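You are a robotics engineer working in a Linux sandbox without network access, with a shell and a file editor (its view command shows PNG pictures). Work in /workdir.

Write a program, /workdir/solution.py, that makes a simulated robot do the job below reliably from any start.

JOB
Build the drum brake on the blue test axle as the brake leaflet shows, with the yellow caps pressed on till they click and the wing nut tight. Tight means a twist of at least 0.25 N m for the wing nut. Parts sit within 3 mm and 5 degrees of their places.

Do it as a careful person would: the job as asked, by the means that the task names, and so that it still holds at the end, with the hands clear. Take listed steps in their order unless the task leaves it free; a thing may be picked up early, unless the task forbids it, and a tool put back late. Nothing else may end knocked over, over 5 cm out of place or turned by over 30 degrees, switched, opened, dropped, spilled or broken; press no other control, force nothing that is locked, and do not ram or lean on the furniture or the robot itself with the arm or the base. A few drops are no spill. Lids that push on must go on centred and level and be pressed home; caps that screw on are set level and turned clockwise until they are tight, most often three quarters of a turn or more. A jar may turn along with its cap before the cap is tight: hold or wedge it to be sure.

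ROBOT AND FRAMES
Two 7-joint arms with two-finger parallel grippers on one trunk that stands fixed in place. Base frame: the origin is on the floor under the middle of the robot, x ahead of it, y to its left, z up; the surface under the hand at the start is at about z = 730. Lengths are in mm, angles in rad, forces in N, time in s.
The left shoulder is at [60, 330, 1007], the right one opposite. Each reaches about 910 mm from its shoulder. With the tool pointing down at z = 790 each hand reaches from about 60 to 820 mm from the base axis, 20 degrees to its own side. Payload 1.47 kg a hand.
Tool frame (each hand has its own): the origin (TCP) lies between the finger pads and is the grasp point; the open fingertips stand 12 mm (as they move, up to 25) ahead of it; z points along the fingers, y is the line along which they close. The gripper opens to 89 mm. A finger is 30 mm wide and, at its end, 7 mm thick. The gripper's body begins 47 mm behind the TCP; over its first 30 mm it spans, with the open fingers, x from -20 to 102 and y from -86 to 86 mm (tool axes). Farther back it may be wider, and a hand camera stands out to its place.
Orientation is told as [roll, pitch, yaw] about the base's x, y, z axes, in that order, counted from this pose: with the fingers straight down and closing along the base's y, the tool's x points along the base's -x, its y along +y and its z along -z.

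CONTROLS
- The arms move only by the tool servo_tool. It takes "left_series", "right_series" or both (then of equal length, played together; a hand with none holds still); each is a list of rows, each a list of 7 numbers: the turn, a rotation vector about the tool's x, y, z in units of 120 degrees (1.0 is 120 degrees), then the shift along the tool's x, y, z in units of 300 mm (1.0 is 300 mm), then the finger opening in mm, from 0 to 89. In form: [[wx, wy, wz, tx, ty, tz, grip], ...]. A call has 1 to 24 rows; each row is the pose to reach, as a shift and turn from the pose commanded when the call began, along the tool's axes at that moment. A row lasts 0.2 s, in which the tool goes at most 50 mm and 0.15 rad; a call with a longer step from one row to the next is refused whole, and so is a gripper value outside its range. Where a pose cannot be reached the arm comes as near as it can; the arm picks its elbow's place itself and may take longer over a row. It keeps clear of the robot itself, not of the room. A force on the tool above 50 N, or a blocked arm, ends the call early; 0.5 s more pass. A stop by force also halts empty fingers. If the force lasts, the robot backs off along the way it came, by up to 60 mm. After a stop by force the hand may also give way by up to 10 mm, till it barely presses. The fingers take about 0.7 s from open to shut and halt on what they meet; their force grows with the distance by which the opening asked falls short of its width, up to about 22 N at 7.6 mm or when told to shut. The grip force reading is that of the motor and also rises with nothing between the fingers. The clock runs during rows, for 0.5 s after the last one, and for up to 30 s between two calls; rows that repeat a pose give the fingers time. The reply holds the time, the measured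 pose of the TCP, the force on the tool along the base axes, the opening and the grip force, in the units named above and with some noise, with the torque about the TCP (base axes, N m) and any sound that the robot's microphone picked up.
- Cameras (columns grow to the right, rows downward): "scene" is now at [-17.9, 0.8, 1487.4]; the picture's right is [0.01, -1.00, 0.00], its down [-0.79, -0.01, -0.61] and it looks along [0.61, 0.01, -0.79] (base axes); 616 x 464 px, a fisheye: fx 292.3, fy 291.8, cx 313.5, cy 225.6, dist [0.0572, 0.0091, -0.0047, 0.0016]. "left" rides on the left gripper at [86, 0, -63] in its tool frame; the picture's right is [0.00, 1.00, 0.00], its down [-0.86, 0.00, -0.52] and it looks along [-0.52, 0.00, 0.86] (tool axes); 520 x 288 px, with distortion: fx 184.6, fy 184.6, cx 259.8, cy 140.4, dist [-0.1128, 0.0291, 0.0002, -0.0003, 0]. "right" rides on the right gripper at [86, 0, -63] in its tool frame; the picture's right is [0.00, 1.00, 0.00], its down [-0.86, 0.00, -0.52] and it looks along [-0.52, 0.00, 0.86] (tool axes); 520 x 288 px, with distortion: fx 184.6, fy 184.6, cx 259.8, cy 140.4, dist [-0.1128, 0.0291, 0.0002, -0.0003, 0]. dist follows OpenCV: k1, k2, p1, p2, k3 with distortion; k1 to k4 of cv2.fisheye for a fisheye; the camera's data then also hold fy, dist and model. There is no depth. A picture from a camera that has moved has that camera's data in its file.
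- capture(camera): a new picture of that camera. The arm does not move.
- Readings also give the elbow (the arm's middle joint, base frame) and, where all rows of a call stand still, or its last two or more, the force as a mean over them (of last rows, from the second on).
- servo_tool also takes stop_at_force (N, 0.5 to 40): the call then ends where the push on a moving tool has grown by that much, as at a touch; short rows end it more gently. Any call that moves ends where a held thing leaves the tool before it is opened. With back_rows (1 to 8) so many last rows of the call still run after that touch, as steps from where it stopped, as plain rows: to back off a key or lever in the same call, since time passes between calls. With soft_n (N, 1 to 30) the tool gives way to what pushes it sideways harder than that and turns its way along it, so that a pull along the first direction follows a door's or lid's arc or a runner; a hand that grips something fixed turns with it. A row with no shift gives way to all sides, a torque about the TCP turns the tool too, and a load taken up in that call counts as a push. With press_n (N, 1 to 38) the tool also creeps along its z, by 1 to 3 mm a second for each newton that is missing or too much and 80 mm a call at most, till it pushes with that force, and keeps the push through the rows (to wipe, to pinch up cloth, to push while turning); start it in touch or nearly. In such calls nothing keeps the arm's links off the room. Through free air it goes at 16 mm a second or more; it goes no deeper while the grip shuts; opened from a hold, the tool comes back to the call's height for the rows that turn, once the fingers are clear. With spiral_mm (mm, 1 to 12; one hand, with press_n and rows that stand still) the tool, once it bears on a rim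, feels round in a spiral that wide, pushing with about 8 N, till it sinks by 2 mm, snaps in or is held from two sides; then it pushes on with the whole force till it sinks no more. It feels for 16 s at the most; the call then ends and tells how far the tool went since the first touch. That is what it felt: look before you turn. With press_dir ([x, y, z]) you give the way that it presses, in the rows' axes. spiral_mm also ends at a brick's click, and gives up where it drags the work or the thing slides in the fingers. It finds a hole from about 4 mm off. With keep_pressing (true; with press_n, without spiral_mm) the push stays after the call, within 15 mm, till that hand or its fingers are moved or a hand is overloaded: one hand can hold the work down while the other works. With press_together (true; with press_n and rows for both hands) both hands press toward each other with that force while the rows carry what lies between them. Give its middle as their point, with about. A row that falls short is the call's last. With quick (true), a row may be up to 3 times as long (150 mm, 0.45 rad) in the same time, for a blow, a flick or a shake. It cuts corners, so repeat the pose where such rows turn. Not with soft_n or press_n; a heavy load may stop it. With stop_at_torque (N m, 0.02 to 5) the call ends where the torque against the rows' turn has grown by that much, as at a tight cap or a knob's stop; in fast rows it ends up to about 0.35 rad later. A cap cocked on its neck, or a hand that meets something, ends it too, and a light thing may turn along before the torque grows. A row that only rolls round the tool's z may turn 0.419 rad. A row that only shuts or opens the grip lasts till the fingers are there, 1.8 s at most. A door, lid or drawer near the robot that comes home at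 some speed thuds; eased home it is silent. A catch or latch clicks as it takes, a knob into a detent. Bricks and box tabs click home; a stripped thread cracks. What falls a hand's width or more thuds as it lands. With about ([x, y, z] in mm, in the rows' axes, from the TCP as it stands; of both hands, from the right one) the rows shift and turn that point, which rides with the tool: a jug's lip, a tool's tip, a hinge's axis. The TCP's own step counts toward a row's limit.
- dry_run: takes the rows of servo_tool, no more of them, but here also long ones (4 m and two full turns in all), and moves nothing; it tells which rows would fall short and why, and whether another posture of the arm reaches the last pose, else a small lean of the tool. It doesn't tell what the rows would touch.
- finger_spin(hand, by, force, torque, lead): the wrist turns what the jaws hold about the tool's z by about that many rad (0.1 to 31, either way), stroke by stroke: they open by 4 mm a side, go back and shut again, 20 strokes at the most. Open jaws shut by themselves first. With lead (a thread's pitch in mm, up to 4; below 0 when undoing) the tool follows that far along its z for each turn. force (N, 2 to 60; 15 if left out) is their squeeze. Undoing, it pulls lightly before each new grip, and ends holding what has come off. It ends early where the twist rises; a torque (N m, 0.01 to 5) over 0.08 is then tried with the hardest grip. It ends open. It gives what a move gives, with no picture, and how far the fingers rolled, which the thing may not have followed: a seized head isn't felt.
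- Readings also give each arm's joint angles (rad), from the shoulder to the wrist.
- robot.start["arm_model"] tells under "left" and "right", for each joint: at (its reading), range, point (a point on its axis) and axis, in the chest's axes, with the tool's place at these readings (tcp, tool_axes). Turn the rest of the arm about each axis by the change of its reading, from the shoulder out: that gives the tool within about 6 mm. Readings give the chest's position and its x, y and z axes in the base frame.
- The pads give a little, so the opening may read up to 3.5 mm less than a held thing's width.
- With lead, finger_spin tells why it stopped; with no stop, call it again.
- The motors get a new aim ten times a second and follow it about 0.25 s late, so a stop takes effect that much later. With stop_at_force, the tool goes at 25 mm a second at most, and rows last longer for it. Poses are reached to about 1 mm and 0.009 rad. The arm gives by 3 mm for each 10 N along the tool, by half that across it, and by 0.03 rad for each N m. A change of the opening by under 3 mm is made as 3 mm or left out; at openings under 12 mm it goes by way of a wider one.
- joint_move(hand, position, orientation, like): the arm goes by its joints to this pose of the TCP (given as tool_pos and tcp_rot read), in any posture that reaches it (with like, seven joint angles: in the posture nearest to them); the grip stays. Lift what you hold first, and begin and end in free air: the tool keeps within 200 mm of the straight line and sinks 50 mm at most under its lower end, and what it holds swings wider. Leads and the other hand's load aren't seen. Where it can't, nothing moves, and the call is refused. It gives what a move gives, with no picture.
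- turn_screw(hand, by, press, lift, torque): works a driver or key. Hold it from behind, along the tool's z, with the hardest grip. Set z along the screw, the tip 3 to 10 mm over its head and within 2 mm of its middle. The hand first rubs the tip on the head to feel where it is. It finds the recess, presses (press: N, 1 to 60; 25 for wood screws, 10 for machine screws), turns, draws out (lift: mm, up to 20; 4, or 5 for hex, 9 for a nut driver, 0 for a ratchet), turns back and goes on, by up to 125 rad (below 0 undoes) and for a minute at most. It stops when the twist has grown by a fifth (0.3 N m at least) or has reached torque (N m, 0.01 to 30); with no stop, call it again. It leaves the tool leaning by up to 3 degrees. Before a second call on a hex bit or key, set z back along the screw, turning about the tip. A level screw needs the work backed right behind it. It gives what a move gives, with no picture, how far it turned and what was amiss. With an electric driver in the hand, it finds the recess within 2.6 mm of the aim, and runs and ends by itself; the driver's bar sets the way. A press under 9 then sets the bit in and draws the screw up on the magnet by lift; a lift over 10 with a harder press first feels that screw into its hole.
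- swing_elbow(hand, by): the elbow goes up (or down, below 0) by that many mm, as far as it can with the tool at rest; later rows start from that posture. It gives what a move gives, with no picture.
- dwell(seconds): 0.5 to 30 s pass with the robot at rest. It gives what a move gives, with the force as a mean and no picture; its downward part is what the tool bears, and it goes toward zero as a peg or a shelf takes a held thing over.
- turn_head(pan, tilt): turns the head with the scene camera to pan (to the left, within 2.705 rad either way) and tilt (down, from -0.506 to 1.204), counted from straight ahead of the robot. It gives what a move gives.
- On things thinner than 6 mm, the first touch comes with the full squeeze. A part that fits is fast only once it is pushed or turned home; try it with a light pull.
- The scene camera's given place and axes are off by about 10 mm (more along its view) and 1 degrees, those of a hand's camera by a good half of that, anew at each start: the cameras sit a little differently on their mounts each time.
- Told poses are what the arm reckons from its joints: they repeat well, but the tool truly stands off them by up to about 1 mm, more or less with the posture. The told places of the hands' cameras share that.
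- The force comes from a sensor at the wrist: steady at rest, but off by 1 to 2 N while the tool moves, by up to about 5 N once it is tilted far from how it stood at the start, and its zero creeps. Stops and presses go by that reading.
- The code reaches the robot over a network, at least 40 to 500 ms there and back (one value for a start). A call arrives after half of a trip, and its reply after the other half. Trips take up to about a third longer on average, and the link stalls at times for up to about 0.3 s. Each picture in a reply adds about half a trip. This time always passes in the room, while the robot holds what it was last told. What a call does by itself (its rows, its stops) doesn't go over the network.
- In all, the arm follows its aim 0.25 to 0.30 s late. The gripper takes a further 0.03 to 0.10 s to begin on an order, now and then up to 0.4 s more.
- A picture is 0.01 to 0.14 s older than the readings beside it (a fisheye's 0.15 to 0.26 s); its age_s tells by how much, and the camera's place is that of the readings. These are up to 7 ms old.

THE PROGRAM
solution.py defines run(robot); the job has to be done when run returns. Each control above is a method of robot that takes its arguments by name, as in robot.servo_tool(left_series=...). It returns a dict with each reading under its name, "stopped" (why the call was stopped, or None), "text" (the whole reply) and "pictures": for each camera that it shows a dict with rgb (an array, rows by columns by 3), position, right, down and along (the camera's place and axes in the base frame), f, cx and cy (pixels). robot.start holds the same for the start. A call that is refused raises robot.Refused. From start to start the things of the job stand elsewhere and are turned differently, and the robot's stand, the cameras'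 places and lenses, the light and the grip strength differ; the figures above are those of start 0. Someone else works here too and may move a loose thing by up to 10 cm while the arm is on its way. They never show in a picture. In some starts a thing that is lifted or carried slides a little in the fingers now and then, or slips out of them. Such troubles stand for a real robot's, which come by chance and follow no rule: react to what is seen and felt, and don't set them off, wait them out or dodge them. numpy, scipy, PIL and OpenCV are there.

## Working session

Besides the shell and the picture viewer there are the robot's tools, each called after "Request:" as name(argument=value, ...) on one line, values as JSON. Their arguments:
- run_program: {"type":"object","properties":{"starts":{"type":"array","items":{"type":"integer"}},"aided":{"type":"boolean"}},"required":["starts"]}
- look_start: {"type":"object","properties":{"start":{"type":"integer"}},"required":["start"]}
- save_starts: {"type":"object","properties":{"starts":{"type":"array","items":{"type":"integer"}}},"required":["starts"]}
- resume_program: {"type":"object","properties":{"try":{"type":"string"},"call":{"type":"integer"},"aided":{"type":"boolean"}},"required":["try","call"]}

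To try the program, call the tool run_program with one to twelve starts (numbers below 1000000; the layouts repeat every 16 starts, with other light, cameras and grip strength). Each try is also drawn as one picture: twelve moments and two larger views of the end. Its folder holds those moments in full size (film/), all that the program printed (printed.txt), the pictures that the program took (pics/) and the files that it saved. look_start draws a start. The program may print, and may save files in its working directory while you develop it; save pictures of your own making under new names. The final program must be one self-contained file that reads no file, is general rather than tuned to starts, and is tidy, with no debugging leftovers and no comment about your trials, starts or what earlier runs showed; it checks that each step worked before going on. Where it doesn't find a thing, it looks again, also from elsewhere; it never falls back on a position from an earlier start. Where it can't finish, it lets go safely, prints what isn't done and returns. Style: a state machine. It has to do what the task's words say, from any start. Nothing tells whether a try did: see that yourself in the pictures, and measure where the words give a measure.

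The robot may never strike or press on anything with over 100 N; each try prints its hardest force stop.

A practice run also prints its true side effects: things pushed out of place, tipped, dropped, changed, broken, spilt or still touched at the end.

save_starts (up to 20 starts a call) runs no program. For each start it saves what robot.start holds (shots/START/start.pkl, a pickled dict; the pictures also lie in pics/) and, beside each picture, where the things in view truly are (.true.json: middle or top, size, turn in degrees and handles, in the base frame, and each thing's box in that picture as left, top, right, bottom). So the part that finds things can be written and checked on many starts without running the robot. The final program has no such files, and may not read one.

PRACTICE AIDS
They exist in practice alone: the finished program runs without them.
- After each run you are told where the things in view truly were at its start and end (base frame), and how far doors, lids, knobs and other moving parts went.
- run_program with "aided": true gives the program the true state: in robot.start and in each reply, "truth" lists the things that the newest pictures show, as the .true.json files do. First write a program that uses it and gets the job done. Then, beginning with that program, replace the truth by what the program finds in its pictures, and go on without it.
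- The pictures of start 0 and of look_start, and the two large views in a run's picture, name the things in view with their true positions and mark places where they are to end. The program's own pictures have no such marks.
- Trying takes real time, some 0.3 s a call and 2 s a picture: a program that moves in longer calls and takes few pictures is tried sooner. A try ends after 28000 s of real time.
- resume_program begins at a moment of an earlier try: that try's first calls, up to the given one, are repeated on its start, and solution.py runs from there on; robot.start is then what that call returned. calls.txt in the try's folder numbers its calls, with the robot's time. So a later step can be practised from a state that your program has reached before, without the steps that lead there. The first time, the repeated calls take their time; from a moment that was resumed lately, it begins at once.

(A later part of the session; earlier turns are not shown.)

```bash
cd /workdir/dev; cat tr.sh; cat x_dev.py; cat res.py; for r in /workdir/runs/03[3-9]_start*; do echo -n "$(basename $r): "; grep -h "^STATE\|^ *== \|^\[" $r/trace.txt 2>/dev/null | head -0; grep -c "drop_on" $r/trace.txt; done 2>/dev/null | tr '\n' ' '; head -30 /workdir/runs/039_start333/trace.txt
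```

```text
# tr.sh RUN [from-pattern]: compact trace
f=$(ls -d /workdir/runs/$1* | head -1)/trace.txt
grep -v "^     pic\|^CHOOSE\|^DECIDE\|^MEASURE\|^     axle" $f | sed 's/stopped in row/STOP/; s/(left hand): //; s/(right hand): //; s/stop_at_//; s/  */ /g; s/\[ /[/g; s/PRINT //' | cut -c1-${W:-170}


# ---- development hooks (not part of the final program)
import resource as _rs, fcntl as _fc, os as _os, pickle as _pk, time as _tm, traceback as _tb
np.set_printoptions(precision=2, suppress=True, linewidth=200)
_LOG = open('trace.txt', 'w'); _JL = open('joints.txt', 'w'); _N = [0, 0.0]; _PICS = []; _T0 = _tm.process_time(); _R0 = _tm.time()
_print = print
def _w(*a): _print(*a, file=_LOG, flush=True)
def _d(T): return 'None' if T is None else '%s%s' % (T[:3, 3].round(1), np.degrees(Rotation.from_matrix(T[:3, :3]).as_euler('xyz')).round(1))
def print(*a):
    _w('   PRINT', *a)
    if not str(a[0]).startswith('check') and 'fitted' not in str(a[0]): _print(*a)
class _Rob:
    def __init__(s, r): s.r = r; s.Refused = r.Refused; s.start = r.start
    def __getattr__(s, n):
        def f(**k):
            out = getattr(s.r, n)(**k); _N[0] += 1; _N[1] = out.get('t', _N[1])
            if n in ('joint_move', 'swing_elbow'): _w('    ', n, _N[0], k['hand'], out['stopped'], out[k['hand'] + '_joint angles'], out[k['hand'] + '_elbow'], out[k['hand'] + '_tool_pos'], out[k['hand'] + '_wrist_force'], out['text'][:200] if out['stopped'] else '')
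            if n == 'servo_tool':
                side = 'left' if 'left_series' in k else 'right'; _print(_N[0], side, *out[side + '_joint angles'], *out[side + '_elbow'], *out[side + '_tool_pos'], *out[side + '_tcp_rot'], file=_JL, flush=True)
            if n == 'dry_run' and 'short' in out['text']: _w('     dry:', out['text'][:230])
            if n == 'servo_tool' and (out['stopped'] or out.get('heard') or _N[2:] and _N[2]):
                side = 'left' if 'left_series' in k else 'right'; h = _JOB.hands[side == 'right']
                _w('     #%d' % _N[0], {a: b for a, b in k.items() if 'series' not in a and a != 'press_dir'}, len(k[side + '_series']), apply(inv(_JOB.axle), out[side + '_tool_pos']).round(1), 'F', (np.array(out[side + '_wrist_force']) - h.idle[0]).round(1), 'M', (np.array(out[side + '_ft_torque']) - h.idle[1]).round(3) * 1000, 'w', out[side + '_gripper_width'], (out['stopped'] or '')[:40], out.get('heard') or '', (out['stopped'] or '')[28:150] if 'spiral_mm' in k else '')
            return out
        return f
_look = Hand.look
def _lk(s):
    p = _look(s); p.number = _N[0]; _PICS.append((_N[0], s.side, s.width)); _w('     pic', _N[0], s.side); return p
Hand.look = _lk
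_near = Finder.near
def _nr(s, kind, T):
    f = _near(s, kind, T); _w('     near', kind.name, 'score %.0f match %.2f moved %.1f' % (f.score, f.match, kind.apart(f.T, T)), _d(f.T)); return f
Finder.near = _nr
_expl = Finder.explain
def _ex(s, cloud, kinds):
    fs = _expl(s, cloud, kinds)
    if fs: _w('     cloud', len(cloud), cloud.mean(0).round(), '; '.join('%s %.0f %.2f' % (f.kind.name, f.score, f.match) for f in fs[:3]), _d(fs[0].T))
    return fs
Finder.explain = _ex
_rec = Job.recognise
def _rc(s, pictures, *a):
    if len(pictures) < 12: return _rec(s, pictures, *a)
    while True:
        for k in range(2):
            with open('/tmp/survey%d.lock' % k, 'w') as f:
                try: _fc.flock(f, _fc.LOCK_EX | _fc.LOCK_NB)
                except OSError: continue
                out = _rec(s, pictures, *a)
                for p in pictures: p.__dict__.pop('tones', 0), p.__dict__.pop('contrasts', 0)
                __import__('ctypes').CDLL(None).malloc_trim(0)
                return out
        __import__('select').select([], [], [], 2)
Job.recognise = _rc
_STATES = []; _RESUME = _EXTRA = _SKEW = None
def _snapshot(j, name):
    return dict(state=name, call=_N[0], axle=j.axle, board=j.board, parts=[(p.name, p.T, p in j.done, p.fast) for p in j.parts], steps=13 - len(j.done), done=[j.parts.index(p) for p in j.done], more=(list(j.hints), j.clearing, j.shaken),
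                part=j.parts.index(j.part) if j.part else None, hand=j.hand.side if j.hand else None, 
                hands=[(h.mount, h.wood) for h in j.hands])
def _hook(name):
    f = getattr(Job, name)
    def g(s):
        _STATES.append(_snapshot(s, name)); _N[2:] = [name in ('insert', 'drop_on', 'seat_shoe', 'turn_in_place', 'fasten', 'set_down', 'press', 'close_shoes')]
        _w('%s #%d t%.0f cpu%.0f' % (name.upper(), _N[0], _N[1], _tm.process_time() - _T0), s.part.name if s.part and name != 'choose' else '', s.hand.joints[:3] if s.hand and name in ('pick', 'recover') else '')
        if name in ('choose', 'give_up'): _pk.dump(dict(states=_STATES, pics=_PICS, ground=s.ground and s.ground.__dict__), open('states.pkl', 'wb'))
        out = f(s)
        if name == 'decide' and s.plan:
            p = s.plan; _w('     plan', p.hand.side, 'cost %.2f' % p.cost, 'w', p.grasp.width, 'open', p.opening, p.release, 'fall %.1f' % p.fall, 'tool', _d(p.grasp.tool @ pose(R=DOWN)), 'goal', _d(p.goal))
        if name == 'measure_seat' and _SKEW: s.seat = _SKEW(s)
        if name == 'measure_seat' and s.step.carrier == 'shoes': _w('     posts', [apply(inv(s.axle) @ s.fitted(n).T, (34 * k, s.step.seat[1], 0))[:2] for n, k in SHOES.items()])
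        if name == 'measure_seat': _w('     axle', _d(s.axle), 'seat', _d(inv(s.axle) @ s.seat))
        if name == 'pick' and s.hand.load: _w('     held w', s.hand.width, 'grasp err', untwist(s.hand.grasp @ s.plan.grasp.tool).round(2))
        return out
    g.__name__ = name; setattr(Job, name, g)
for _n in 'find_base survey choose search inspect decide measure_seat close_shoes audit take_back make_room extract pick set_down insert drop_on seat_shoe turn_in_place press fasten check lose recover give_up finish'.split():
    _hook(_n)
def run(robot):
    global _JOB
    _JOB = j = Job(_Rob(robot))
    if _RESUME and robot.start['t'] > 5:
        c = _RESUME['snap']; _N[0] = _RESUME['call']; j.axle, j.board = c['axle'], c['board']; j.hints, j.clearing, j.shaken = c.get('more', ([], False, False))
        for p, v in zip(j.parts, c['parts']): p.T, p.fast = v[1], len(v) > 3 and v[3]
        j.done = [j.parts[k] for k in c.get('done', [k for k, v in enumerate(c['parts']) if v[2]])]; j.part = None if c['part'] is None else j.parts[c['part']]
        j.hand = c['hand'] and j.hands[c['hand'] == 'right']
        for h, v in zip(j.hands, c['hands']):
            h.mount, h.wood = v[:2]
        j.ground = Ground.__new__(Ground); j.ground.__dict__.update(_RESUME['ground'])
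        j.find_base = (lambda: _EXTRA(j)) if _EXTRA else getattr(j, c['state'])
    try: j.run()
    except Exception: _w(_tb.format_exc()); _print(_tb.format_exc()[-900:])
    g = j.ground
    _pk.dump(dict(states=_STATES, pics=_PICS, ground=g and g.__dict__), open('states.pkl', 'wb'))
    _print('left', 13 - len(j.done), 'rss', _rs.getrusage(0).ru_maxrss // 1024, 'cpu %.0f' % (_tm.process_time() - _T0), 'real %.0f' % (_tm.time() - _R0), _tm.strftime('%H:%M'))
# res.py TRY CALL [state] [extra.py]: builds solution.py so that it goes on from a snapshot of that try
import sys,pickle,zlib,base64,glob,os
run=glob.glob('/workdir/runs/%s*'%sys.argv[1])[0]; call=int(sys.argv[2])
d=pickle.load(open(run+'/states.pkl','rb'))
c=[s for s in d['states'] if s['call']<=call and s['state']==(sys.argv[3] if len(sys.argv)>3 else 'choose')][-1]
print(c['state'],c['call'],c['steps'])
g=d['ground']; g={k:v for k,v in g.items() if k not in('bare','redness')}
blob=base64.b64encode(zlib.compress(pickle.dumps(dict(snap=c,ground=g,call=call)),9)).decode()
open('x_resume.py','w').write('\nimport zlib as _z, base64 as _b\n_RESUME = _pk.loads(_z.decompress(_b.b64decode(%r)))\n'%blob+(open(sys.argv[4]).read() if len(sys.argv)>4 else ''))
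os.system('sh mk.sh x_resume.py')
033_start280: 0 034_start288: 0 034_start289: 0 034_start291: 0 034_start293: 0 034_start297: 0 034_start298: 0 034_start299: 0 034_start302: 0 035_start306: 0 035_start307: 0 035_start308: 0 035_start311: 0 035_start312: 0 035_start313: 0 035_start314: 0 035_start315: 0 036_start322: 0 036_start324: 0 036_start326: 0 036_start328: 0 036_start329: 0 036_start332: 0 036_start333: 0 036_start335: 0 037_start288: 0 037_start289: 0 037_start291: 0 037_start328: 0 037_start329: 0 038_start324: 0 039_start322: 1 039_start326: 3 039_start332: 0 039_start333: 0 039_start340: 0 039_start342: 0 039_start343: 2 FIND_BASE #0 t0 cpu0  
SURVEY #6 t10 cpu0  
     pic 9 left
     pic 12 left
     pic 15 left
     pic 18 left
     pic 21 left
     pic 24 left
     pic 27 left
     pic 30 left
     pic 33 left
     pic 36 left
     pic 39 left
     swing_elbow 42 left None [1.824, -0.3, -1.044, 2.47, -0.836, 0.719, 1.382] [119.0, 377.9, 1295.1] [402.1, 54.0, 900.4] [-0.2, 0.5, 0.7] 
     pic 43 left
     pic 46 left
     pic 49 left
     swing_elbow 52 left None [1.133, 0.066, -1.117, 2.351, 0.133, 0.401, -0.086] [121.0, 311.9, 1298.0] [571.6, 324.8, 899.9] [0.2, 0.5, 0.3] 
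     joint_move 55 left None [0.021, -0.202, -0.007, 2.056, -0.002, 1.286, 0.012] [53.0, 330.0, 1304.9] [479.8, 324.1, 1037.0] [0.2, 0.2, -0.2] 
     pic 58 left
     pic 61 left
     pic 66 right
     swing_elbow 69 right None [1.447, 0.403, -0.771, 1.904, 0.138, 1.007, -1.281] [114.9, -185.9, 1261.9] [459.0, 1.3, 880.8] [0.1, -0.6, 0.2] 
     pic 70 right
     pic 73 right
     swing_elbow 76 right None [2.189, 0.185, -1.285, 2.442, -0.653, 0.443, 1.593] [60.9, -245.1, 1292.1] [387.0, 6.6, 855.0] [0.0, -0.5, -0.1] 
     joint_move 79 right None [1.021, -0.195, 0.017, 2.046, 0.003, 1.295, 1.134] [56.0, -334.0, 1305.0] [272.7, 32.4, 1037.3] [-0.2, -0.1, 0.1] 
     pic 82 right
     pic 85 right
     pic 88 right
```

```bash
cd /workdir/dev; cat p20_parts.py p60_plan.py
```

```text
# ---------------------------------------------------------------------------
# The things of the job.  The axle's frame has its origin at the foot of the
# axle, x toward the torque pin and y toward the anchor pins.
# ---------------------------------------------------------------------------

TABLE = 730.0
AXLE_TOP = 108.0
TORQUE_PIN = (78.0, 0.0, 0.0)
BUSH = (0.0, -42.0, 0.0)


def anchor(side):
    return np.array([13.0 * side, 42.0, 0.0])


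def shoe_shape(side, lining):
    def arc(a, b):
        return (rad(a), rad(b)) if side > 0 else (rad(180 - b), rad(180 - a))

    toe = np.array([(5.2, -50), (13.9, -48.6), (11.2, -33.2), (5.2, -33.2)]) * [side, 1]
    posts = [solid for y in (-22, 22) for solid in (rod('steel', 4.9, 9.3, 13.6, at=(34 * side, y, 0)),
                                                    pin('steel', 2.3, 13.6, 22, at=(34 * side, y, 0)))]
    return Shape(rod('steel', 9.5, 5, 21.8, 4.45, at=anchor(side)),
                 rod('steel', 48, 6, 9.3, 34, arc=arc(-74, 61)),
                 rod('steel', 50.9, 0, 21.7, 48, arc=arc(-74, 57)),
                 rod(lining, 54.9, 2, 19.7, 50.9, arc=arc(-64, 50)),
                 Slab('steel', toe[::side], 3, 18.8), *posts)


WING = [(11.2, 2), (21, 12), (24.3, 21), (22.4, 25.4), (16.6, 24.8), (9.5, 11)]

SHAPES = {
    'base': Shape(block('blue', -61.1, 91, -56.9, 56.9, 0, 8), rod('blue', 17.7, 8, 29.7),
                  rod('steel', 5.9, 29.7, AXLE_TOP), rod('blue', 7.9, 8, 29.5, at=TORQUE_PIN),
                  pin('steel', 3.9, 29.5, 46.3, at=TORQUE_PIN),
                  *[rod('steel', 5.8, 8, 11.8, at=(x, y, 0)) for x in (-50, 80) for y in (-46, 46)], step=2.5),
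    'board': Shape(block('wood', -112, 112, -88, 88, 0, 10), rod('wood', 15, 10, 34, 7, at=(-73.3, 63.2, 0)),
                   *[solid for x, r in ((-38, 3.5), (-12, 3.5), (-88, 4.9))
                     for solid in (rod('wood', r + 3.2, 10, 18, at=(x, 0, 0)), rod('wood', r, 18, 23, at=(x, 0, 0)))],
                   step=2.5),
    'plate': Shape(Turned('steel', [(6.35, 0), (65.8, 0), (65.8, 7.7), (63.6, 7.7), (63.6, 5), (13.8, 5),
                                    (13.8, 16), (6.35, 16)]),
                   rod('brass', 10.7, 0, 6.6, 6.9, at=BUSH), rod('steel', 9.3, 0, 5.5, 4.4, at=TORQUE_PIN),
                   block('steel', 65, 72, -7.7, 7.7, 0, 5.5),
                   *[solid for side in (-1, 1) for solid in (rod('steel', 7, 5, 10, at=anchor(side)),
                                                             pin('steel', 3.9, 10, 38.4, at=anchor(side)))], step=2.5),
    'cam': Shape(rod('steel', 5.7, 0, 22), rod('steel', 9.7, 22, 23.6), block('steel', -3.8, 3.8, -9.7, 9.7, 23.6, 43.8),
                 step=1.5),
    'leading shoe': shoe_shape(1, 'brown'),
    'trailing shoe': shoe_shape(-1, 'dark'),
    'spring': Shape(rod('brass', 4.7, -23.7, 23.7, R=ry(PI / 2)),
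                    *[rod('brass', 5.5, -0.9, 0.9, 3.2, at=(x, 0, 0)) for x in (-34, 34)], step=1.5),
    'link': Shape(block('dark', -6, 6, -6, 6, 0, 2.7), *[rod('dark', 8.5, 0, 2.7, 4.7, at=(x, 0, 0)) for x in (-13, 13)],
                  step=1.5),
    'cap': Shape(Turned('yellow', [(4.2, 0), (7.3, 0), (7.3, 9.6), (6, 11.3), (4.6, 12), (0, 12), (0, 9), (4.2, 9)]),
                 step=1.2),
    'sleeve': Shape(rod('steel', 10.9, 0, 27.8, 6.5), step=1.5),
    'drum': Shape(rod('red', 62.1, 0, 38.8, 56.8), rod('red', 14.9, 33.3, 51.6, 6.5),
                  *[block('red', 13.5, 57.2, -5.5, 5.5, 33.3, 38.7, R=rz(rad(90 + 72 * k))) for k in range(5)], step=2.5),
    'washer': Shape(rod('brass', 14.8, 0, 2.5, 6.6), step=1.5),
    'nut': Shape(rod('steel', 11.4, 0, 10.9, 6.2), *[Slab('steel', WING, -2, 2, R=rz(a) @ rx(PI / 2)) for a in (0, PI)],
                 step=1.5),
}


def resting(down):
    """The turn that brings a direction of a thing straight down."""
    down = unit(np.array(down, float) + [1e-6, 0, 0])
    return turn(unit(np.cross(down, -UP)) * math.acos(np.clip(-down[2], -1, 1)))


class Kind:
    """What is known of a kind of part.

    It looks the same after 1/spins of a turn (0: any turn) and, with flips, upside down.  downs are its
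    directions that may point down at rest.  A grip is a middle, the line of closing and the width;
    bites tell how far past that middle the fingertips may go, the best first.  Let go within the angle
    topple of upright, it falls onto its foot."""

    def __init__(self, name, spins, flips, downs, grips, bites, topple):
        self.name, self.shape, self.spins, self.grips, self.bites = name, SHAPES[name], spins, grips, bites
        self.topple, self.large = topple, self.shape.radius > 50
        self.tone = np.bincount(self.shape.skin[2]).argmax()
        self.rests = [resting(down) for down in downs]
        self.flips = [np.eye(3), rx(PI)][:1 + flips]
        self.twins = [rz(2 * PI * k / (spins or 24)) @ flip for flip in self.flips for k in range(spins or 24)]

    def about_middle(self, R):
        return pose(self.shape.middle - R @ self.shape.middle, R)

    def apart(self, A, B):
        """How far the points of the part lie apart at two poses, at most, if what looks alike counts as alike."""
        points = self.shape.creases[0][::7] - self.shape.middle
        shift = apply(A, self.shape.middle) - apply(B, self.shape.middle)
        turns = np.array(self.twins)
        if not self.spins:
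            turns = np.array([flip @ rz(heading(M[:2, 0] + M[1::-1, 1] * [1, -1]))
                              for flip in self.flips for M in [(B[:3, :3] @ flip).T @ A[:3, :3]]])
        return float(np.linalg.norm(shift + points @ (A[:3, :3] - B[:3, :3] @ turns).swapaxes(1, 2), axis=2).max(1).min())

    def levelled(self, R):
        """The nearest turn at which the part stands on one of its ends."""
        return resting(R[:, 2] * -np.sign(R[2, 2] + 1e-9)) @ R

    def depth(self, R):
        """How far the part reaches below its middle when turned by R."""
        return float(-((self.shape.points - self.shape.middle) @ R[2]).min())

    def headings(self, rest):
        """The turns about the vertical that make a resting part look different."""
        period = 2 * PI
        if abs(rest[2, 2]) > 0.99:
            period = period / self.spins if self.spins else 0.01
        return [rz(a) @ rest for a in np.linspace(0, period, math.ceil(period * self.shape.radius / 5.5), endpoint=False)]


def round_grips(z, width, step=15, first=0.0):
    return [((0, 0, z), rz(rad(a))[:, 0], width) for a in np.arange(first, 180, step)]


def shoe_grips(side):
    outward = [np.array([side * math.cos(a), math.sin(a), 0]) for a in np.radians([0, -28, 22, -54, 40])]
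    return [*[(50.1 * out + z * UP, out, 9.7) for out in outward for z in (17, 1.2)], ((50 * side, 0, 10.85), (0, 0, 1), 21.7)]


UPRIGHT = (0, 0, -1)
KINDS = {kind.name: kind for kind in (
    Kind('plate', 1, False, [UPRIGHT, (0, -0.27, 0.96)], round_grips(12, 27.6, 45, 22.5), (5, 3), 0.6),
    Kind('cam', 2, False, [UPRIGHT, (0.95, 0, 0.3), (0, 1, 0)],
         [((0, 0, 36), (1, 0, 0), 7.6), ((0, 0, 36), (0, 1, 0), 19.4), ((0, 0, 29), (0, 1, 0), 19.4)], (6, 3), 0),
    *[Kind(name, 1, False, [UPRIGHT, UP, (1, 0, 0), (-1, 0, 0)], shoe_grips(side), (2, 4), 0.8)
      for name, side in (('leading shoe', 1), ('trailing shoe', -1))],
    Kind('spring', 2, True, [UPRIGHT, (0, 0.55, -0.83), (0, -0.55, -0.83)],
         [((0, 0, 0), (1, 0, 0), 79), *[((x, 0, 0), rx(rad(a))[:, 1], 9.4) for x in (0, -18, 18) for a in range(-60, 61, 20)]],
         (3.6,), 0),
    Kind('link', 2, True, [UPRIGHT], [((0, 0, 1.35), (0, 1, 0), 17), ((0, 0, 1.35), (1, 0, 0), 43)], (3.6, 2.3, 1.05), 0.6),
    Kind('cap', 0, False, [UPRIGHT, (1, 0, 0), UP], round_grips(5.5, 14.6), (3, 1.5), 0.45),
    Kind('sleeve', 0, True, [UPRIGHT, (1, 0, 0)], [grip for z in (13.9, 20, 7.8) for grip in round_grips(z, 21.8, 20)], (2, 5), 0.4),
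    Kind('drum', 5, False, [UPRIGHT, UP], round_grips(45, 29.8, 18), (5, 3.5), 0.6),
    Kind('washer', 0, True, [UPRIGHT], round_grips(1.25, 29.6), (3.6, 2.2, 0.95), 0.6),
    Kind('nut', 2, False, [UPRIGHT, (0, 0.84, 0.54), (0, 1, 0), UP],
         [*[((0, 0, 6), rz(rad(a))[:, 1], 22.8) for a in (0, -16, 16)], ((0, 0, 21), (1, 0, 0), 48.6)], (3, 1.5), 0.6))}

# The steps of the leaflet.  seat: where the part goes in the axle's frame; catches: the heights above
# that at which it may catch on a pin; fall: from how high it may be let go; lean: how far the tool may lean.
Step = namedtuple('Step', 'name carrier seat catches fall lean')
STEPS = [Step('plate', 'axle', (0, 0, 30), (78, 16.3), 3, 0.3),
         Step('cam', 'plate', (0, -42, 15), (21.6,), 12, 1.0),
         Step('leading shoe', 'plate', (0, 0, 35), (28.4, 20.8), 4, 0.45),
         Step('trailing shoe', 'plate', (0, 0, 35), (28.4, 20.8), 4, 0.45),
         Step('spring', 'shoes', (0, -22, 50), (), 12, 0.01),
         Step('spring', 'shoes', (0, 22, 50), (), 12, 0.01),
         Step('link', 'plate', (0, 42, 57), (11.4,), 6, 0.25),
         Step('cap', 'plate', (13, 42, 60), (8.4,), 0, 0.45),
         Step('cap', 'plate', (-13, 42, 60), (8.4,), 0, 0.45),
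         Step('sleeve', 'axle', (0, 0, 46), (62,), 25, 0.45),
         Step('drum', 'axle', (0, 0, 40), (34.7, 17), 4, 0.3),
         Step('washer', 'axle', (0, 0, 92), (16,), 8, 0.45),
         Step('nut', 'axle', (0, 0, 94.5), (13.5,), 0, 0.01)]
THREAD, PITCH = 10.5, 1.8


# ---------------------------------------------------------------------------
# Choosing a grasp that works both where a part lies and where it is to go.
# ---------------------------------------------------------------------------

Grasp = namedtuple('Grasp', 'tool centre width plain cost')
Plan = namedtuple('Plan', 'cost hand grasp opening twin goal fall release')
MOST_LEAN = rad(69)


@cache
def grasps(kind):
    """All ways to hold a kind of part; tool is the tool's pose in the part's frame."""
    found = []
    for number, (centre, axis, width) in enumerate(kind.grips):
        for y in np.outer((1, -1), axis):
            z = unit(y * y[2] - UP) if abs(y[2]) < 0.99 else np.array([1.0, 0, 0])
            for pitch in np.radians(np.arange(0, 360, 11.25)):
                R = np.column_stack([np.cross(y, z), y, z]) @ ry(pitch)
                found += [Grasp(pose(centre - R @ [offset, 0, fingertip(width) - bite], R), np.array(centre, float), width,
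                                number == 0 and offset == 0, 0.06 * abs(offset) + 0.25 * rank + 0.3 * (number and kind.spins in (1, 2) and kind.name != 'plate'))
                          for offset in (0, -6, 6, -11, 11) for rank, bite in enumerate(kind.bites)]
    return found


def hold_of(shape, grasp):
    """How far inside the rims of both pads a grasp has the part; 0 if the fingers cannot shut on it."""
    local, boxes = apply(inv(grasp.tool), shape.points), finger_boxes(grasp.width + 1.5)
    if ((local[:, None] > boxes[:, 0]) & (local[:, None] < boxes[:, 1])).all(2).any():
        return 0.0
    inside = np.minimum(fingertip(grasp.width) - local[:, 2], 15 - np.abs(local[:, 0]))
    return min(inside[np.abs(side * local[:, 1] - grasp.width / 2) < 3].max(initial=0) for side in (-1, 1))


@cache
def hand_boxes(width, opening, margin):
    """The room that the hand takes up while its fingers go from one width to the other."""
    fingers = [finger_boxes(gap) + [[-spare, -spare, 0], [spare, spare, 0.2]]
               for gap in np.linspace(width, opening, 3) for spare in [min(margin, (gap - width) / 2 + 0.8)]]
    return np.vstack(fingers + [grown(BODY_BOXES, margin)])


def lean(T):
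    return math.acos(np.clip(-T[2, 2], -1, 1))


class Planner:
    """Plans for one part, among the points of all other things."""

    def __init__(self, part, hands, obstacles, failed):
        self.part, self.kind, self.hands, self.obstacles, self.failed = part, part.kind, hands, obstacles, failed
        self.own = apply(part.T, part.shape.points)
        self.tall = obstacles[obstacles[:, 2] > TABLE + 20][::7]

    def strain(self, hand, T):
        """What a pose costs the arm, or None."""
        slack = min(hand.slack(T), hand.slack(shifted(T, 45 * UP)))
        if slack <= 0 or lean(T) > MOST_LEAN or lean(T) > 0.6 and hand.forearm_meets(T, self.tall):
            return None
        return lean(T) + 0.015 * max(0, 40 - slack)

    def opening(self, grasp):
        """How wide the fingers can come down round the part and what that costs, or None."""
        tool, room = self.part.T @ grasp.tool, None
        for spare, margin, cost in ((4, 0, 2.0), (6, 0.8, 1.0), (9, 2, 0.4), (14, 4, 0)):
            opening = min(WIDE, grasp.width + spare)
            if rise(tool, hand_boxes(grasp.width, opening, margin), self.obstacles) > 0:
                break
            if rise(tool, hand_boxes(opening, opening, 0), self.own) <= 0:
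                room = opening, cost
        hold = hold_of(self.kind.shape, grasp) if room else 0
        return (room[0], room[1] + 0.3 * max(0, 4.5 - hold)) if hold > 1.4 else None

    def picks(self, worth):
        """The grasps that an arm can take where the part lies, the cheapest first; worth adds to their cost."""
        choices = []
        for number, grasp in enumerate(grasps(self.kind)):
            tool = self.part.T @ grasp.tool
            if lean(tool) < MOST_LEAN and abs(tool[2, 1]) < 0.6:
                lowest = tool[2, 3] + fingertip(grasp.width) * tool[2, 2] - 15 * abs(tool[2, 0])
                extra = worth(grasp) if lowest > TABLE else None
                for hand, bias in self.hands if extra is not None else ():
                    strain = self.strain(hand, tool)
                    if strain is not None:
                        doubt = sum(0.4 * np.allclose(plan.grasp.tool[:3, :3], grasp.tool[:3, :3], atol=0.1) + 0.15
                                    for plan in self.failed if plan.hand is hand)
                        choices.append((grasp.cost + strain + extra + bias + doubt + abs(tool[2, 1]), hand, number))
        openings = cache(lambda number: self.opening(grasps(self.kind)[number]))
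        for cost, hand, number in sorted(choices, key=lambda choice: choice[0]):
            room = openings(number)
            if room:
                yield cost + room[1], hand, grasps(self.kind)[number], room[0]

    def best(self, worth, finish):
        plans = []
        for number, (cost, hand, grasp, opening) in enumerate(self.picks(worth)):
            plans += [Plan(cost + extra, hand, grasp, opening, *rest) for extra, *rest in finish(hand, grasp)]
            if number > 120 or plans and number > 24:
                break
        return min(plans, key=lambda plan: plan.cost, default=None)

    def to_seat(self, step, seat):
        """A plan that takes the part straight to its seat, or None."""
        kind = self.kind
        twins = [kind.about_middle(R) for R in ([rz(rad(a)) for a in range(0, 360, 15)] if step.name == 'nut' else kind.twins)]

        def worth(grasp):
            least = min(lean(pose(R=flip) @ grasp.tool) for flip in kind.flips)
            return 2 * least if least <= step.lean and (grasp.plain or step.lean > 0.01) else None

        def finish(hand, grasp):
            wrist, choices = hand.wrist_turn(self.part.T @ grasp.tool), []
            for twin in twins:
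                tool = seat @ twin @ grasp.tool
                strain, turned = self.strain(hand, tool), hand.wrist_turn(tool)
                if strain is not None and lean(tool) <= step.lean + 0.01:
                    if step.name != 'nut':
                        choices.append((strain + 0.12 * abs(turned - wrist), twin, tool))
                    elif abs(turned - rad(272)) < rad(20) and all(hand.slack(tool @ pose(R=rz(a))) > 0 for a in (1.5, 3, 4)):
                        choices.append((strain + abs(turned - rad(272)), twin, tool))
            for cost, twin, tool in sorted(choices, key=lambda choice: choice[0])[:8]:
                for spare, margin, extra in ((10, 2, 0), (6, 0.8, 0.4)):
                    release = min(WIDE, grasp.width + spare)
                    fall = max(0, rise(tool, hand_boxes(grasp.width, release, margin), self.obstacles))
                    if fall <= step.fall:
                        yield cost + extra + 0.15 * fall, twin, None, fall, release

        return self.best(worth, finish)

    def follow_up(self, goal):
        """What it will cost to take a part that is not upright from the side, as the hand must to stand it up."""
        ways = [flip[:, 2] for flip in self.kind.flips] if abs(goal[2, 2]) < 0.9 else [(0, 1, 0), (0, -1, 0)]
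        tools = [pose(apply(goal, self.kind.shape.middle) + 20 * UP, rz(heading(goal[:3, :3] @ way)) @ ry(rad(58)) @ DOWN)
                 for way in ways]
        strains = [(self.strain(hand, tool), tool) for tool in tools for hand, _ in self.hands]
        return min((strain - 1 for strain, tool in strains
                    if strain is not None and rise(tool, grown(BODY_BOXES, 8), self.tall, TABLE - 99) <= 0), default=2.5)

    def endings(self):
        """The turns at which the part may be let go on the table, each with its cost and whether it will lie on its side."""
        kind, R = self.kind, self.part.T[:3, :3]
        for down in {tuple(np.round(twin @ -rest[2], 2) + 0.0) for rest in kind.rests for twin in kind.twins}:
            down = unit(np.array(down))
            awry = min(math.acos(np.clip(-(flip @ down)[2], -1, 1)) for flip in kind.flips)
            for short in np.arange(0, kind.topple * (awry < 0.1) + 0.01, 0.2):
                for side in np.arange(0, 2 * PI, PI / 8) if short else [0]:
                    up = -resting(down).T @ rz(side) @ rx(short) @ -UP
                    swing = math.acos(np.clip(up @ R[2], -1, 1))
                    if swing < 2 * MOST_LEAN:
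                        yield 4.5 * awry + 1.8 * short + 0.3 * swing, resting(-R @ up) @ R, awry > 0.7

    def to_table(self, spots, anyhow=False):
        """A plan that sets the part down on a free spot, as nearly upright as the arm can manage or anyhow, or None."""
        kind = self.kind
        most_fall = 14 if anyhow else 1.5 + 12 * kind.topple
        costs, turns, lying = map(np.array, zip(*([(0, self.part.T[:3, :3], False)] if anyhow else self.endings())))
        depths = np.array([kind.depth(R) for R in turns])

        @cache
        def corners(width):
            return box_corners(hand_boxes(width, min(WIDE, width + 10), 0)).reshape(-1, 3)

        def options(grasp):
            """For each target, its cost and how far the part has to fall at the end."""
            leans = np.arccos(np.clip(-turns[:, 2] @ grasp.tool[:3, 2], -1, 1))
            lowest = (turns[:, 2] @ (apply(grasp.tool, corners(grasp.width)) - kind.shape.middle).T).min(1)
            falls = np.maximum(0, 0.3 - lowest - depths)
            return np.where((leans < MOST_LEAN) & (falls < most_fall), costs + 0.2 * falls + leans, np.inf), falls

        def worth(grasp):
            least = options(grasp)[0].min()
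            return least if np.isfinite(least) else None

        def finish(hand, grasp):
            wrist, (prices, falls), choices = hand.wrist_turn(self.part.T @ grasp.tool), options(grasp), []
            for k in prices.argsort()[:2]:
                for extra, spot in spots if np.isfinite(prices[k]) else ():
                    for yaw in np.radians(np.arange(0, 360, 30)):
                        goal = pose(spot + depths[k] * UP - rz(yaw) @ turns[k] @ kind.shape.middle, rz(yaw) @ turns[k])
                        tool = shifted(goal @ grasp.tool, falls[k] * UP)
                        strain = self.strain(hand, tool)
                        if strain is not None:
                            strain += 0.15 * abs(hand.wrist_turn(tool) - wrist) + (lying[k] and self.follow_up(goal))
                            choices.append((prices[k] - prices.min() + extra + strain, goal, falls[k]))
            release = min(WIDE, grasp.width + 10)
            boxes = hand_boxes(grasp.width, release, 5)
            for cost, goal, fall in sorted(choices, key=lambda choice: choice[0])[:25]:
                if rise(goal @ grasp.tool, boxes, self.obstacles, TABLE - 99) <= fall:
                    yield cost, np.eye(4), goal, fall, release
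                    return

        return self.best(worth, finish)
```

```bash
cd /workdir/dev; for r in /workdir/runs/03[3469]_start* /workdir/runs/035*; do echo -n "$(basename $r): "; grep -h "^DROP_ON\|^CHECK.*spring\|^RECOVER.*spring\|^LOSE.*spring\|^SET_DOWN.*spring" $r/trace.txt | awk '{printf "%s ", substr($1,1,4)}'; echo; done; cat p50_hand.py
```

```text
033_start280: 
034_start288: CHEC CHEC 
034_start289: CHEC CHEC 
034_start291: RECO SET_ CHEC RECO SET_ CHEC 
034_start293: SET_ CHEC CHEC 
034_start297: SET_ CHEC SET_ RECO RECO SET_ SET_ SET_ SET_ SET_ SET_ SET_ SET_ SET_ SET_ SET_ SET_ SET_ SET_ SET_ SET_ SET_ SET_ SET_ SET_ SET_ SET_ SET_ SET_ SET_ SET_ SET_ 
034_start298: RECO CHEC CHEC 
034_start299: SET_ CHEC CHEC 
034_start302: SET_ CHEC SET_ CHEC 
036_start322: DROP CHEC DROP CHEC 
036_start324: SET_ DROP CHEC RECO DROP SET_ 
036_start326: SET_ 
036_start328: DROP CHEC DROP CHEC 
036_start329: SET_ DROP CHEC SET_ DROP CHEC 
036_start332: 
036_start333: SET_ DROP CHEC DROP CHEC 
036_start335: SET_ DROP CHEC DROP CHEC 
039_start322: DROP CHEC DROP RECO DROP CHEC 
039_start326: SET_ DROP RECO DROP RECO DROP RECO DROP CHEC DROP CHEC 
039_start332: DROP CHEC DROP CHEC 
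039_start333: SET_ LOSE DROP CHEC LOSE DROP CHEC 
039_start340: SET_ DROP RECO RECO SET_ DROP CHEC DROP CHEC 
039_start342: SET_ DROP CHEC DROP CHEC 
039_start343: SET_ SET_ DROP RECO DROP RECO DROP CHEC SET_ DROP CHEC 
035_start306: DROP CHEC DROP CHEC 
035_start307: SET_ DROP CHEC DROP CHEC 
035_start308: SET_ DROP CHEC DROP CHEC 
035_start311: SET_ SET_ SET_ DROP CHEC DROP CHEC 
035_start312: DROP CHEC DROP CHEC 
035_start313: DROP CHEC 
035_start314: SET_ DROP CHEC DROP CHEC 
035_start315: SET_ DROP CHEC DROP CHEC 


# ---------------------------------------------------------------------------
# One arm with its gripper and camera.
# ---------------------------------------------------------------------------

class Dropped(Exception):
    """The held part has left the fingers."""


class Snag(Exception):
    """A move or a step did not go as planned."""


def lean_of(R):
    """The turn, as a vector, that takes a tool from straight down to where R points it."""
    return unit(np.cross(-UP, R[:, 2])) * math.acos(np.clip(-R[2, 2], -1, 1))


def yaw_of(R):
    return heading(-(turn(-lean_of(R)) @ R)[:, 0])


def rise(T, boxes, points, floor=TABLE):
    """How far boxes in the frame T must go up to be clear above the floor and the points."""
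    corners = apply(T, box_corners(boxes)).reshape(-1, 3)
    low, high = corners.min(0), corners.max(0)
    near = (points[:, 2] > low[2] - 25) & ((points[:, :2] > low[:2]) & (points[:, :2] < high[:2])).all(1)
    local = apply(inv(T), points[near]).astype(np.float32)
    down = np.where(np.abs(T[2, :3]) < 1e-6, 1e-6, -T[2, :3])
    enter, leave = -np.inf, np.inf
    for k in range(3):
        first, last = np.sort(boxes[:, :, k] / down[k], 1).astype(np.float32).T
        start = local[:, k] / np.float32(down[k])
        enter, leave = np.maximum(enter, first[:, None] - start), np.minimum(leave, last[:, None] - start)
    return float(leave[enter < leave].max(initial=max(floor - low[2], -25)))


def grown(boxes, margin):
    return boxes + [[-margin], [margin]]


def cover(points, cell=24):
    """A few boxes that hold all the points between them."""
    columns = np.floor(points[:, :2] / cell).astype(int) @ [1, 1000]
    return np.array([(inside.min(0), inside.max(0)) for column in np.unique(columns) for inside in [points[columns == column]]])


def between(A, B, step, turn_step=0.14):
    """Poses on the straight way from A to B, without A."""
    shift, spin = B[:3, 3] - A[:3, 3], turn_vector(A[:3, :3].T @ B[:3, :3])
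    n = max(1, math.ceil(np.linalg.norm(shift) / step), math.ceil(np.linalg.norm(spin) / turn_step))
    return [pose(A[:3, 3] + shift * k / n, A[:3, :3] @ turn(spin * k / n)) for k in range(1, n + 1)]


class Hand:
    FLANGE, WRIST_OFFSET, ARM = 247.0, 76.0, 649.0

    def __init__(self, robot, side):
        self.robot, self.side = robot, side
        self.sign = 1 if side == 'left' else -1
        self.shoulder = np.array([60.0, 330.0 * self.sign, 1007.0])
        self.home = pose([300, 430 * self.sign, 1020], rz(rad(70 * self.sign)) @ DOWN)
        self.mount, self.wood, self.axle = np.eye(4), None, None
        self.load = self.grasp = self.load_width = None
        self.refused, self.heard, self.idle = [], '', np.zeros((2, 3))
        self.note(robot.start)
        self.aim, self.opening = self.at, min(WIDE, self.width)

    def note(self, reply):
        def reading(name):
            return np.array(reply[f'{self.side}_{name}'], float)

        self.at = pose(reading('tool_pos'), Rotation.from_euler('xyz', reading('tcp_rot')).as_matrix() @ DOWN)
        self.force, self.torque = reading('wrist_force'), reading('ft_torque')
        self.width, self.joints = float(reading('gripper_width')), reading('joint angles')
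        self.heard += str(reply.get('heard') or '')

    @property
    def push(self):
        """The force on the tool, beyond what it bore when it last stood in free air."""
        return self.force - self.idle[0]

    @property
    def wrench(self):
        return self.torque - self.idle[1]

    def look(self):
        return Picture(self.robot.capture(camera=self.side)['pictures'][self.side], self)

    # What the arm can reach.

    def bearing(self, T):
        return heading(T[:3, 3] - self.FLANGE * T[:3, 2] - self.shoulder)

    def wrist_turn(self, T):
        """The last joint's angle: it ends at 0 and at a full turn, where the camera faces the elbow."""
        return (yaw_of(T[:3, :3]) - self.bearing(T)) % (2 * PI)

    def present_turn(self):
        joint = PI + self.sign * self.joints[6]
        return joint + wrap(self.wrist_turn(self.aim) - joint)

    def wound(self, most):
        """Whether the arm has wound away from its natural posture, in which every joint has travel to spare."""
        aside = max(abs(self.joints[0] + self.sign * self.bearing(self.at)), abs(self.joints[2]))
        return aside > most or abs(self.joints[4]) > 1.6 and self.joints[5] < 0

    def slack(self, T):
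        """How many mm the arm has to spare at a pose; below 0 where it cannot take it."""
        if any(np.linalg.norm(T[:2, 3] - other[:2, 3]) < 25 and np.trace(T[:3, :3].T @ other[:3, :3]) > 2.93
               for other in self.refused):
            return -1.0
        arm = T[:3, 3] - self.FLANGE * T[:3, 2] - self.shoulder
        along = arm @ T[:3, 2]
        stretch = math.hypot(np.linalg.norm(arm - along * T[:3, 2]) - self.WRIST_OFFSET, along)
        fold = math.atan2(np.linalg.norm(np.cross(arm, T[:3, 2])), along)
        return min(self.ARM - 8 - stretch, stretch - 150, arm[0] - 60, 500 - 100 * T[2, 2] + self.sign * arm[1],
                   200 * (rad(155) - abs(self.wrist_turn(T) - PI)), 200 * (rad(140) - fold), 200 * (fold - rad(25)))

    def forearm_meets(self, T, points):
        """Whether points stand where the forearm may come down, on its way from the shoulder to a pose."""
        flange = T[:3, 3] - self.FLANGE * T[:3, 2]
        along, aside, _ = ((points - flange) @ rz(heading(self.shoulder - flange))).T
        return bool(((along > 0) & (np.abs(aside) < 110) & (points[:, 2] > flange[2] - 121 + 0.4 * along)).any())

    # Moves.

    def rows(self, poses):
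        """The poses as rows for the robot, with turns that run on smoothly past a half turn."""
        rows, last = [], np.zeros(3)
        for T in poses:
            shift, spin = np.split(untwist(inv(self.aim) @ T), 2)
            last = min(spin, spin - 2 * PI * unit(spin), key=lambda option: np.linalg.norm(option - last))
            rows.append([*map(float, last / rad(120)), *map(float, shift / 300), float(self.opening)])
        return {self.side + '_series': rows}

    def play(self, poses, **options):
        """Goes through the poses; tells whether a stop that was asked for ended it."""
        while poses:
            chunk, poses = poses[:24], poses[24:]
            reply = self.robot.servo_tool(**self.rows(chunk), **options)
            self.note(reply)
            stopped = reply['stopped'] or ''
            self.aim = self.at if stopped else chunk[-1]
            if self.load and ('left the tool' in stopped or self.width < self.load_width - 4.5):
                raise Dropped
            if 'left the tool' in stopped:
                reached = np.argmin([np.linalg.norm(untwist(inv(self.at) @ T) * [1, 1, 1, 100, 100, 100]) for T in chunk])
                poses = between(self.at, chunk[reached], 10.0) + chunk[reached + 1:] + poses
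            elif stopped and 'asked' not in stopped and 'spiral_mm' not in options:
                raise Snag(stopped)
            elif stopped:
                return True
        return False

    def move(self, T, step=40.0, rest=0, **options):
        return self.play(between(self.aim, T, step) + [T] * rest, **options)

    def move_by(self, shift, step=40.0, **options):
        return self.move(shifted(self.aim, shift), step, **options)

    def settle(self, T, step=15.0, within=0.6):
        """Goes to a pose in free air and corrects what is left over."""
        self.move(T, step, rest=1)
        for _ in range(3):
            error, skew = self.at[:3, 3] - T[:3, 3], turn_vector(self.at[:3, :3] @ T[:3, :3].T)
            if np.linalg.norm(error * [1, 1, 0.5]) < within and np.abs(skew).max() < 0.012:
                break
            if np.linalg.norm(error) > 15 or np.linalg.norm(skew) > 0.1:
                self.aim = self.at
                raise Snag('the arm fell short')
            self.aim = pose(T[:3, 3] + np.where(np.abs(error) > 1.5, 1, 0.7) * error,
                            turn(np.where(np.abs(skew) > 0.009, skew, 0)) @ T[:3, :3])
            self.move(T, step, rest=1)
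        self.idle = np.array([self.force, self.torque])

    def unwind(self, goal, most):
        """Raises the elbow of a wound arm, else takes up the natural posture anew; tells whether that was done."""
        if not self.wound(most):
            return False
        self.note(self.robot.swing_elbow(hand=self.side, by=400))
        self.aim = self.at
        natural = [-self.sign * self.bearing(goal), 0, 0, 2.1, 0, 1.3, self.sign * (self.wrist_turn(goal) - PI)]
        for height in (30, 55, 80, 105):
            if not self.wound(most):
                break
            ready = self.shoulder + rz(self.bearing(goal)) @ [420, 0, height]
            self.move_by(UP * max(0, TABLE + 190 - self.aim[2, 3]))
            self.move(pose(ready, self.aim[:3, :3]))
            with suppress(self.robot.Refused):
                self.note(self.robot.joint_move(hand=self.side, position=ready.tolist(), like=natural,
                                                orientation=[0.0, 0.0, yaw_of(goal[:3, :3])]))
            self.aim = self.at
        return not self.wound(most)

    def lower(self, z, step, force):
        """Goes straight down to a height; tells whether something stopped it on the way."""
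        return z < self.aim[2, 3] - 0.1 and self.move_by(UP * (z - self.aim[2, 3]), step, rest=1, stop_at_force=force)

    def bear_down(self, force, rows, **options):
        """Presses straight down with a force, for the time of so many rows."""
        self.play([self.aim] * rows, press_n=force, press_dir=(-self.aim[2, :3]).tolist(), **options)
        self.aim = self.at

    def set_fingers(self, opening):
        self.opening = opening
        self.play([self.aim] * 3)

    def grip(self, width):
        """Grips with full force; the fingers lengthen as they shut, so they go no farther than that takes."""
        self.set_fingers(width - 12 if width > 25 else 0)

    def boxes(self):
        more = cover(apply(self.grasp, self.load.shape.points)) if self.load else finger_boxes(self.opening)
        return np.vstack([finger_boxes(self.width), BODY_BOXES, more])

    def cruise(self, T, boxes, obstacles):
        """The height at which to pass a place: low with a load, which then has not far to fall."""
        if not self.load:
            return T[2, 3] + max(0, rise(T, boxes, obstacles, TABLE + 40))
        low = shifted(T, UP * (TABLE - T[2, 3]))
        return TABLE + rise(low, boxes, obstacles)

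    def route(self, goal, obstacles, corners=()):
        """Poses that lead up, over the obstacles and down to the goal, with the wrist turning the way it can."""
        start = self.aim
        ends = [np.r_[T[:3, 3], lean_of(T[:3, :3]), self.bearing(T) + wrist]
                for T, wrist in ((start, self.present_turn()), (goal, self.wrist_turn(goal)))]
        way = ends[1] - ends[0]
        step, margin = (28.0, 12.0) if self.load else (42.0, 14.0)
        track = np.array([start[:2, 3], *corners, goal[:2, 3]])
        lengths = np.r_[0, np.cumsum(np.linalg.norm(np.diff(track, axis=0), axis=1) + 1e-6)]
        n = max(1, math.ceil(math.hypot(lengths[-1], way[2]) / step), math.ceil(np.linalg.norm(way[3:]) / 0.13))
        stages = np.linspace(*ends, n + 1)
        for k in (0, 1):
            stages[:, k] = np.interp(np.linspace(0, lengths[-1], n + 1), lengths, track[:, k])
        poses = [pose(v[:3], turn(v[3:6]) @ rz(v[6]) @ DOWN) for v in stages]
        boxes = grown(self.boxes(), margin)
        heights = ndimage.maximum_filter1d([self.cruise(T, boxes, obstacles) for T in poses], 3)
        heights[[0, -1]] = np.maximum(heights[[0, -1]], [start[2, 3], goal[2, 3]])
        heights = (heights - step * np.abs(np.subtract.outer(range(n + 1), range(n + 1)))).max(1)
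        over = [shifted(T, UP * (z - T[2, 3])) for T, z in zip(poses, heights)]
        path = between(start, over[0], step / 2) + [over[0]] if heights[0] > start[2, 3] + 1 else []
        for A, B in zip(over, over[1:]):
            path += between(A, B, 48.0, 0.148)
        return path + ([over[-1]] + between(over[-1], goal, step / 2) if heights[-1] > goal[2, 3] + 1 else [])

    def can_follow(self, path):
        picks = sorted({*np.linspace(0, len(path) - 1, 12).astype(int)})
        return 'short' not in self.robot.dry_run(**self.rows([path[k] for k in picks]))['text']

    def reach(self, goal, obstacles, corners=(), winding=None):
        """Goes over the obstacles to the goal, by way of the corners if it can; tells whether it got there.

        An arm that arrives wound by more than winding is sorted out."""
        path = self.route(goal, obstacles, corners)
        if self.can_follow(path):
            self.play(path + [goal] * 2)
            if winding and self.unwind(goal, winding) and not self.is_at(goal):
                return self.reach(goal, obstacles)
            if self.is_at(goal):
                return True
            self.aim = self.at
        elif len(corners) or self.unwind(goal, 0.4):
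            return self.reach(goal, obstacles)
        self.refused.append(goal)
        return False

    def is_at(self, T):
        error = untwist(inv(T) @ self.at)
        return np.linalg.norm(error[:3]) < 12 and np.linalg.norm(error[3:]) < 0.1

    def go(self, goal, obstacles, corners=()):
        if not self.reach(goal, obstacles, corners):
            raise Snag('out of reach')

    def clear_of(self, T, obstacles, margin):
        """The pose, raised as far as the hand and its load need to be clear."""
        return shifted(T, UP * max(0, rise(T, grown(self.boxes(), margin), obstacles)))

    def sight(self, work, target, distance, obstacles, winding):
        """Pictures of a point in the posture that will work on it, so that the arm's own error drops out."""
        pictures = []
        for direction in ((0.2, -0.34, 1), (-0.2, -0.34, 1), (0, 0.08, 1)):
            for shortening in (1, 0.5, 0):
                ray = LENS[:3, :3] @ unit(shortening * np.array(direction) + (1 - shortening) * np.array([0, 0.08, 1]))
                T = self.clear_of(pose(target - work[:3, :3] @ (LENS[:3, 3] + distance * ray), work[:3, :3]), obstacles, 15)
                if self.slack(T) > -6 and self.reach(T, obstacles, winding=winding):
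                    pictures.append(self.look())
                    break
        if not pictures and self.reach(self.clear_of(shifted(work, 45 * UP), obstacles, 15), obstacles):
            pictures.append(self.look())
        if not pictures or not self.can_follow([work]):
            self.refused.append(work)
            raise Snag('out of reach')
        return pictures

    def view(self, target, distance, obstacles, stances):
        """Takes a picture of a point from the cheapest stance that the arm can take, or gives None.

        A stance is a cost, the tool's yaw and its pitch; the pitch STEEP looks straight down."""
        present, boxes, choices = self.present_turn(), grown(self.boxes(), 14.0), []
        for cost, yaw, pitch in stances:
            R = rz(yaw) @ ry(pitch) @ DOWN
            T = pose(target - R @ (LENS[:3, 3] + distance * SIGHT), R)
            slack = self.slack(T)
            if slack > 0:
                choices.append((cost + 0.25 * abs(self.wrist_turn(T) - present) + 0.02 * max(0, 30 - slack), T))
        tries = 0
        for _, T in sorted(choices, key=lambda choice: choice[0]):
            if tries < 8 and self.slack(T) > 0 and rise(T, boxes, obstacles, TABLE + 30) <= 0:
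                tries += 1
                if self.reach(T, obstacles, winding=1.1):
                    return self.look()
        return None
```

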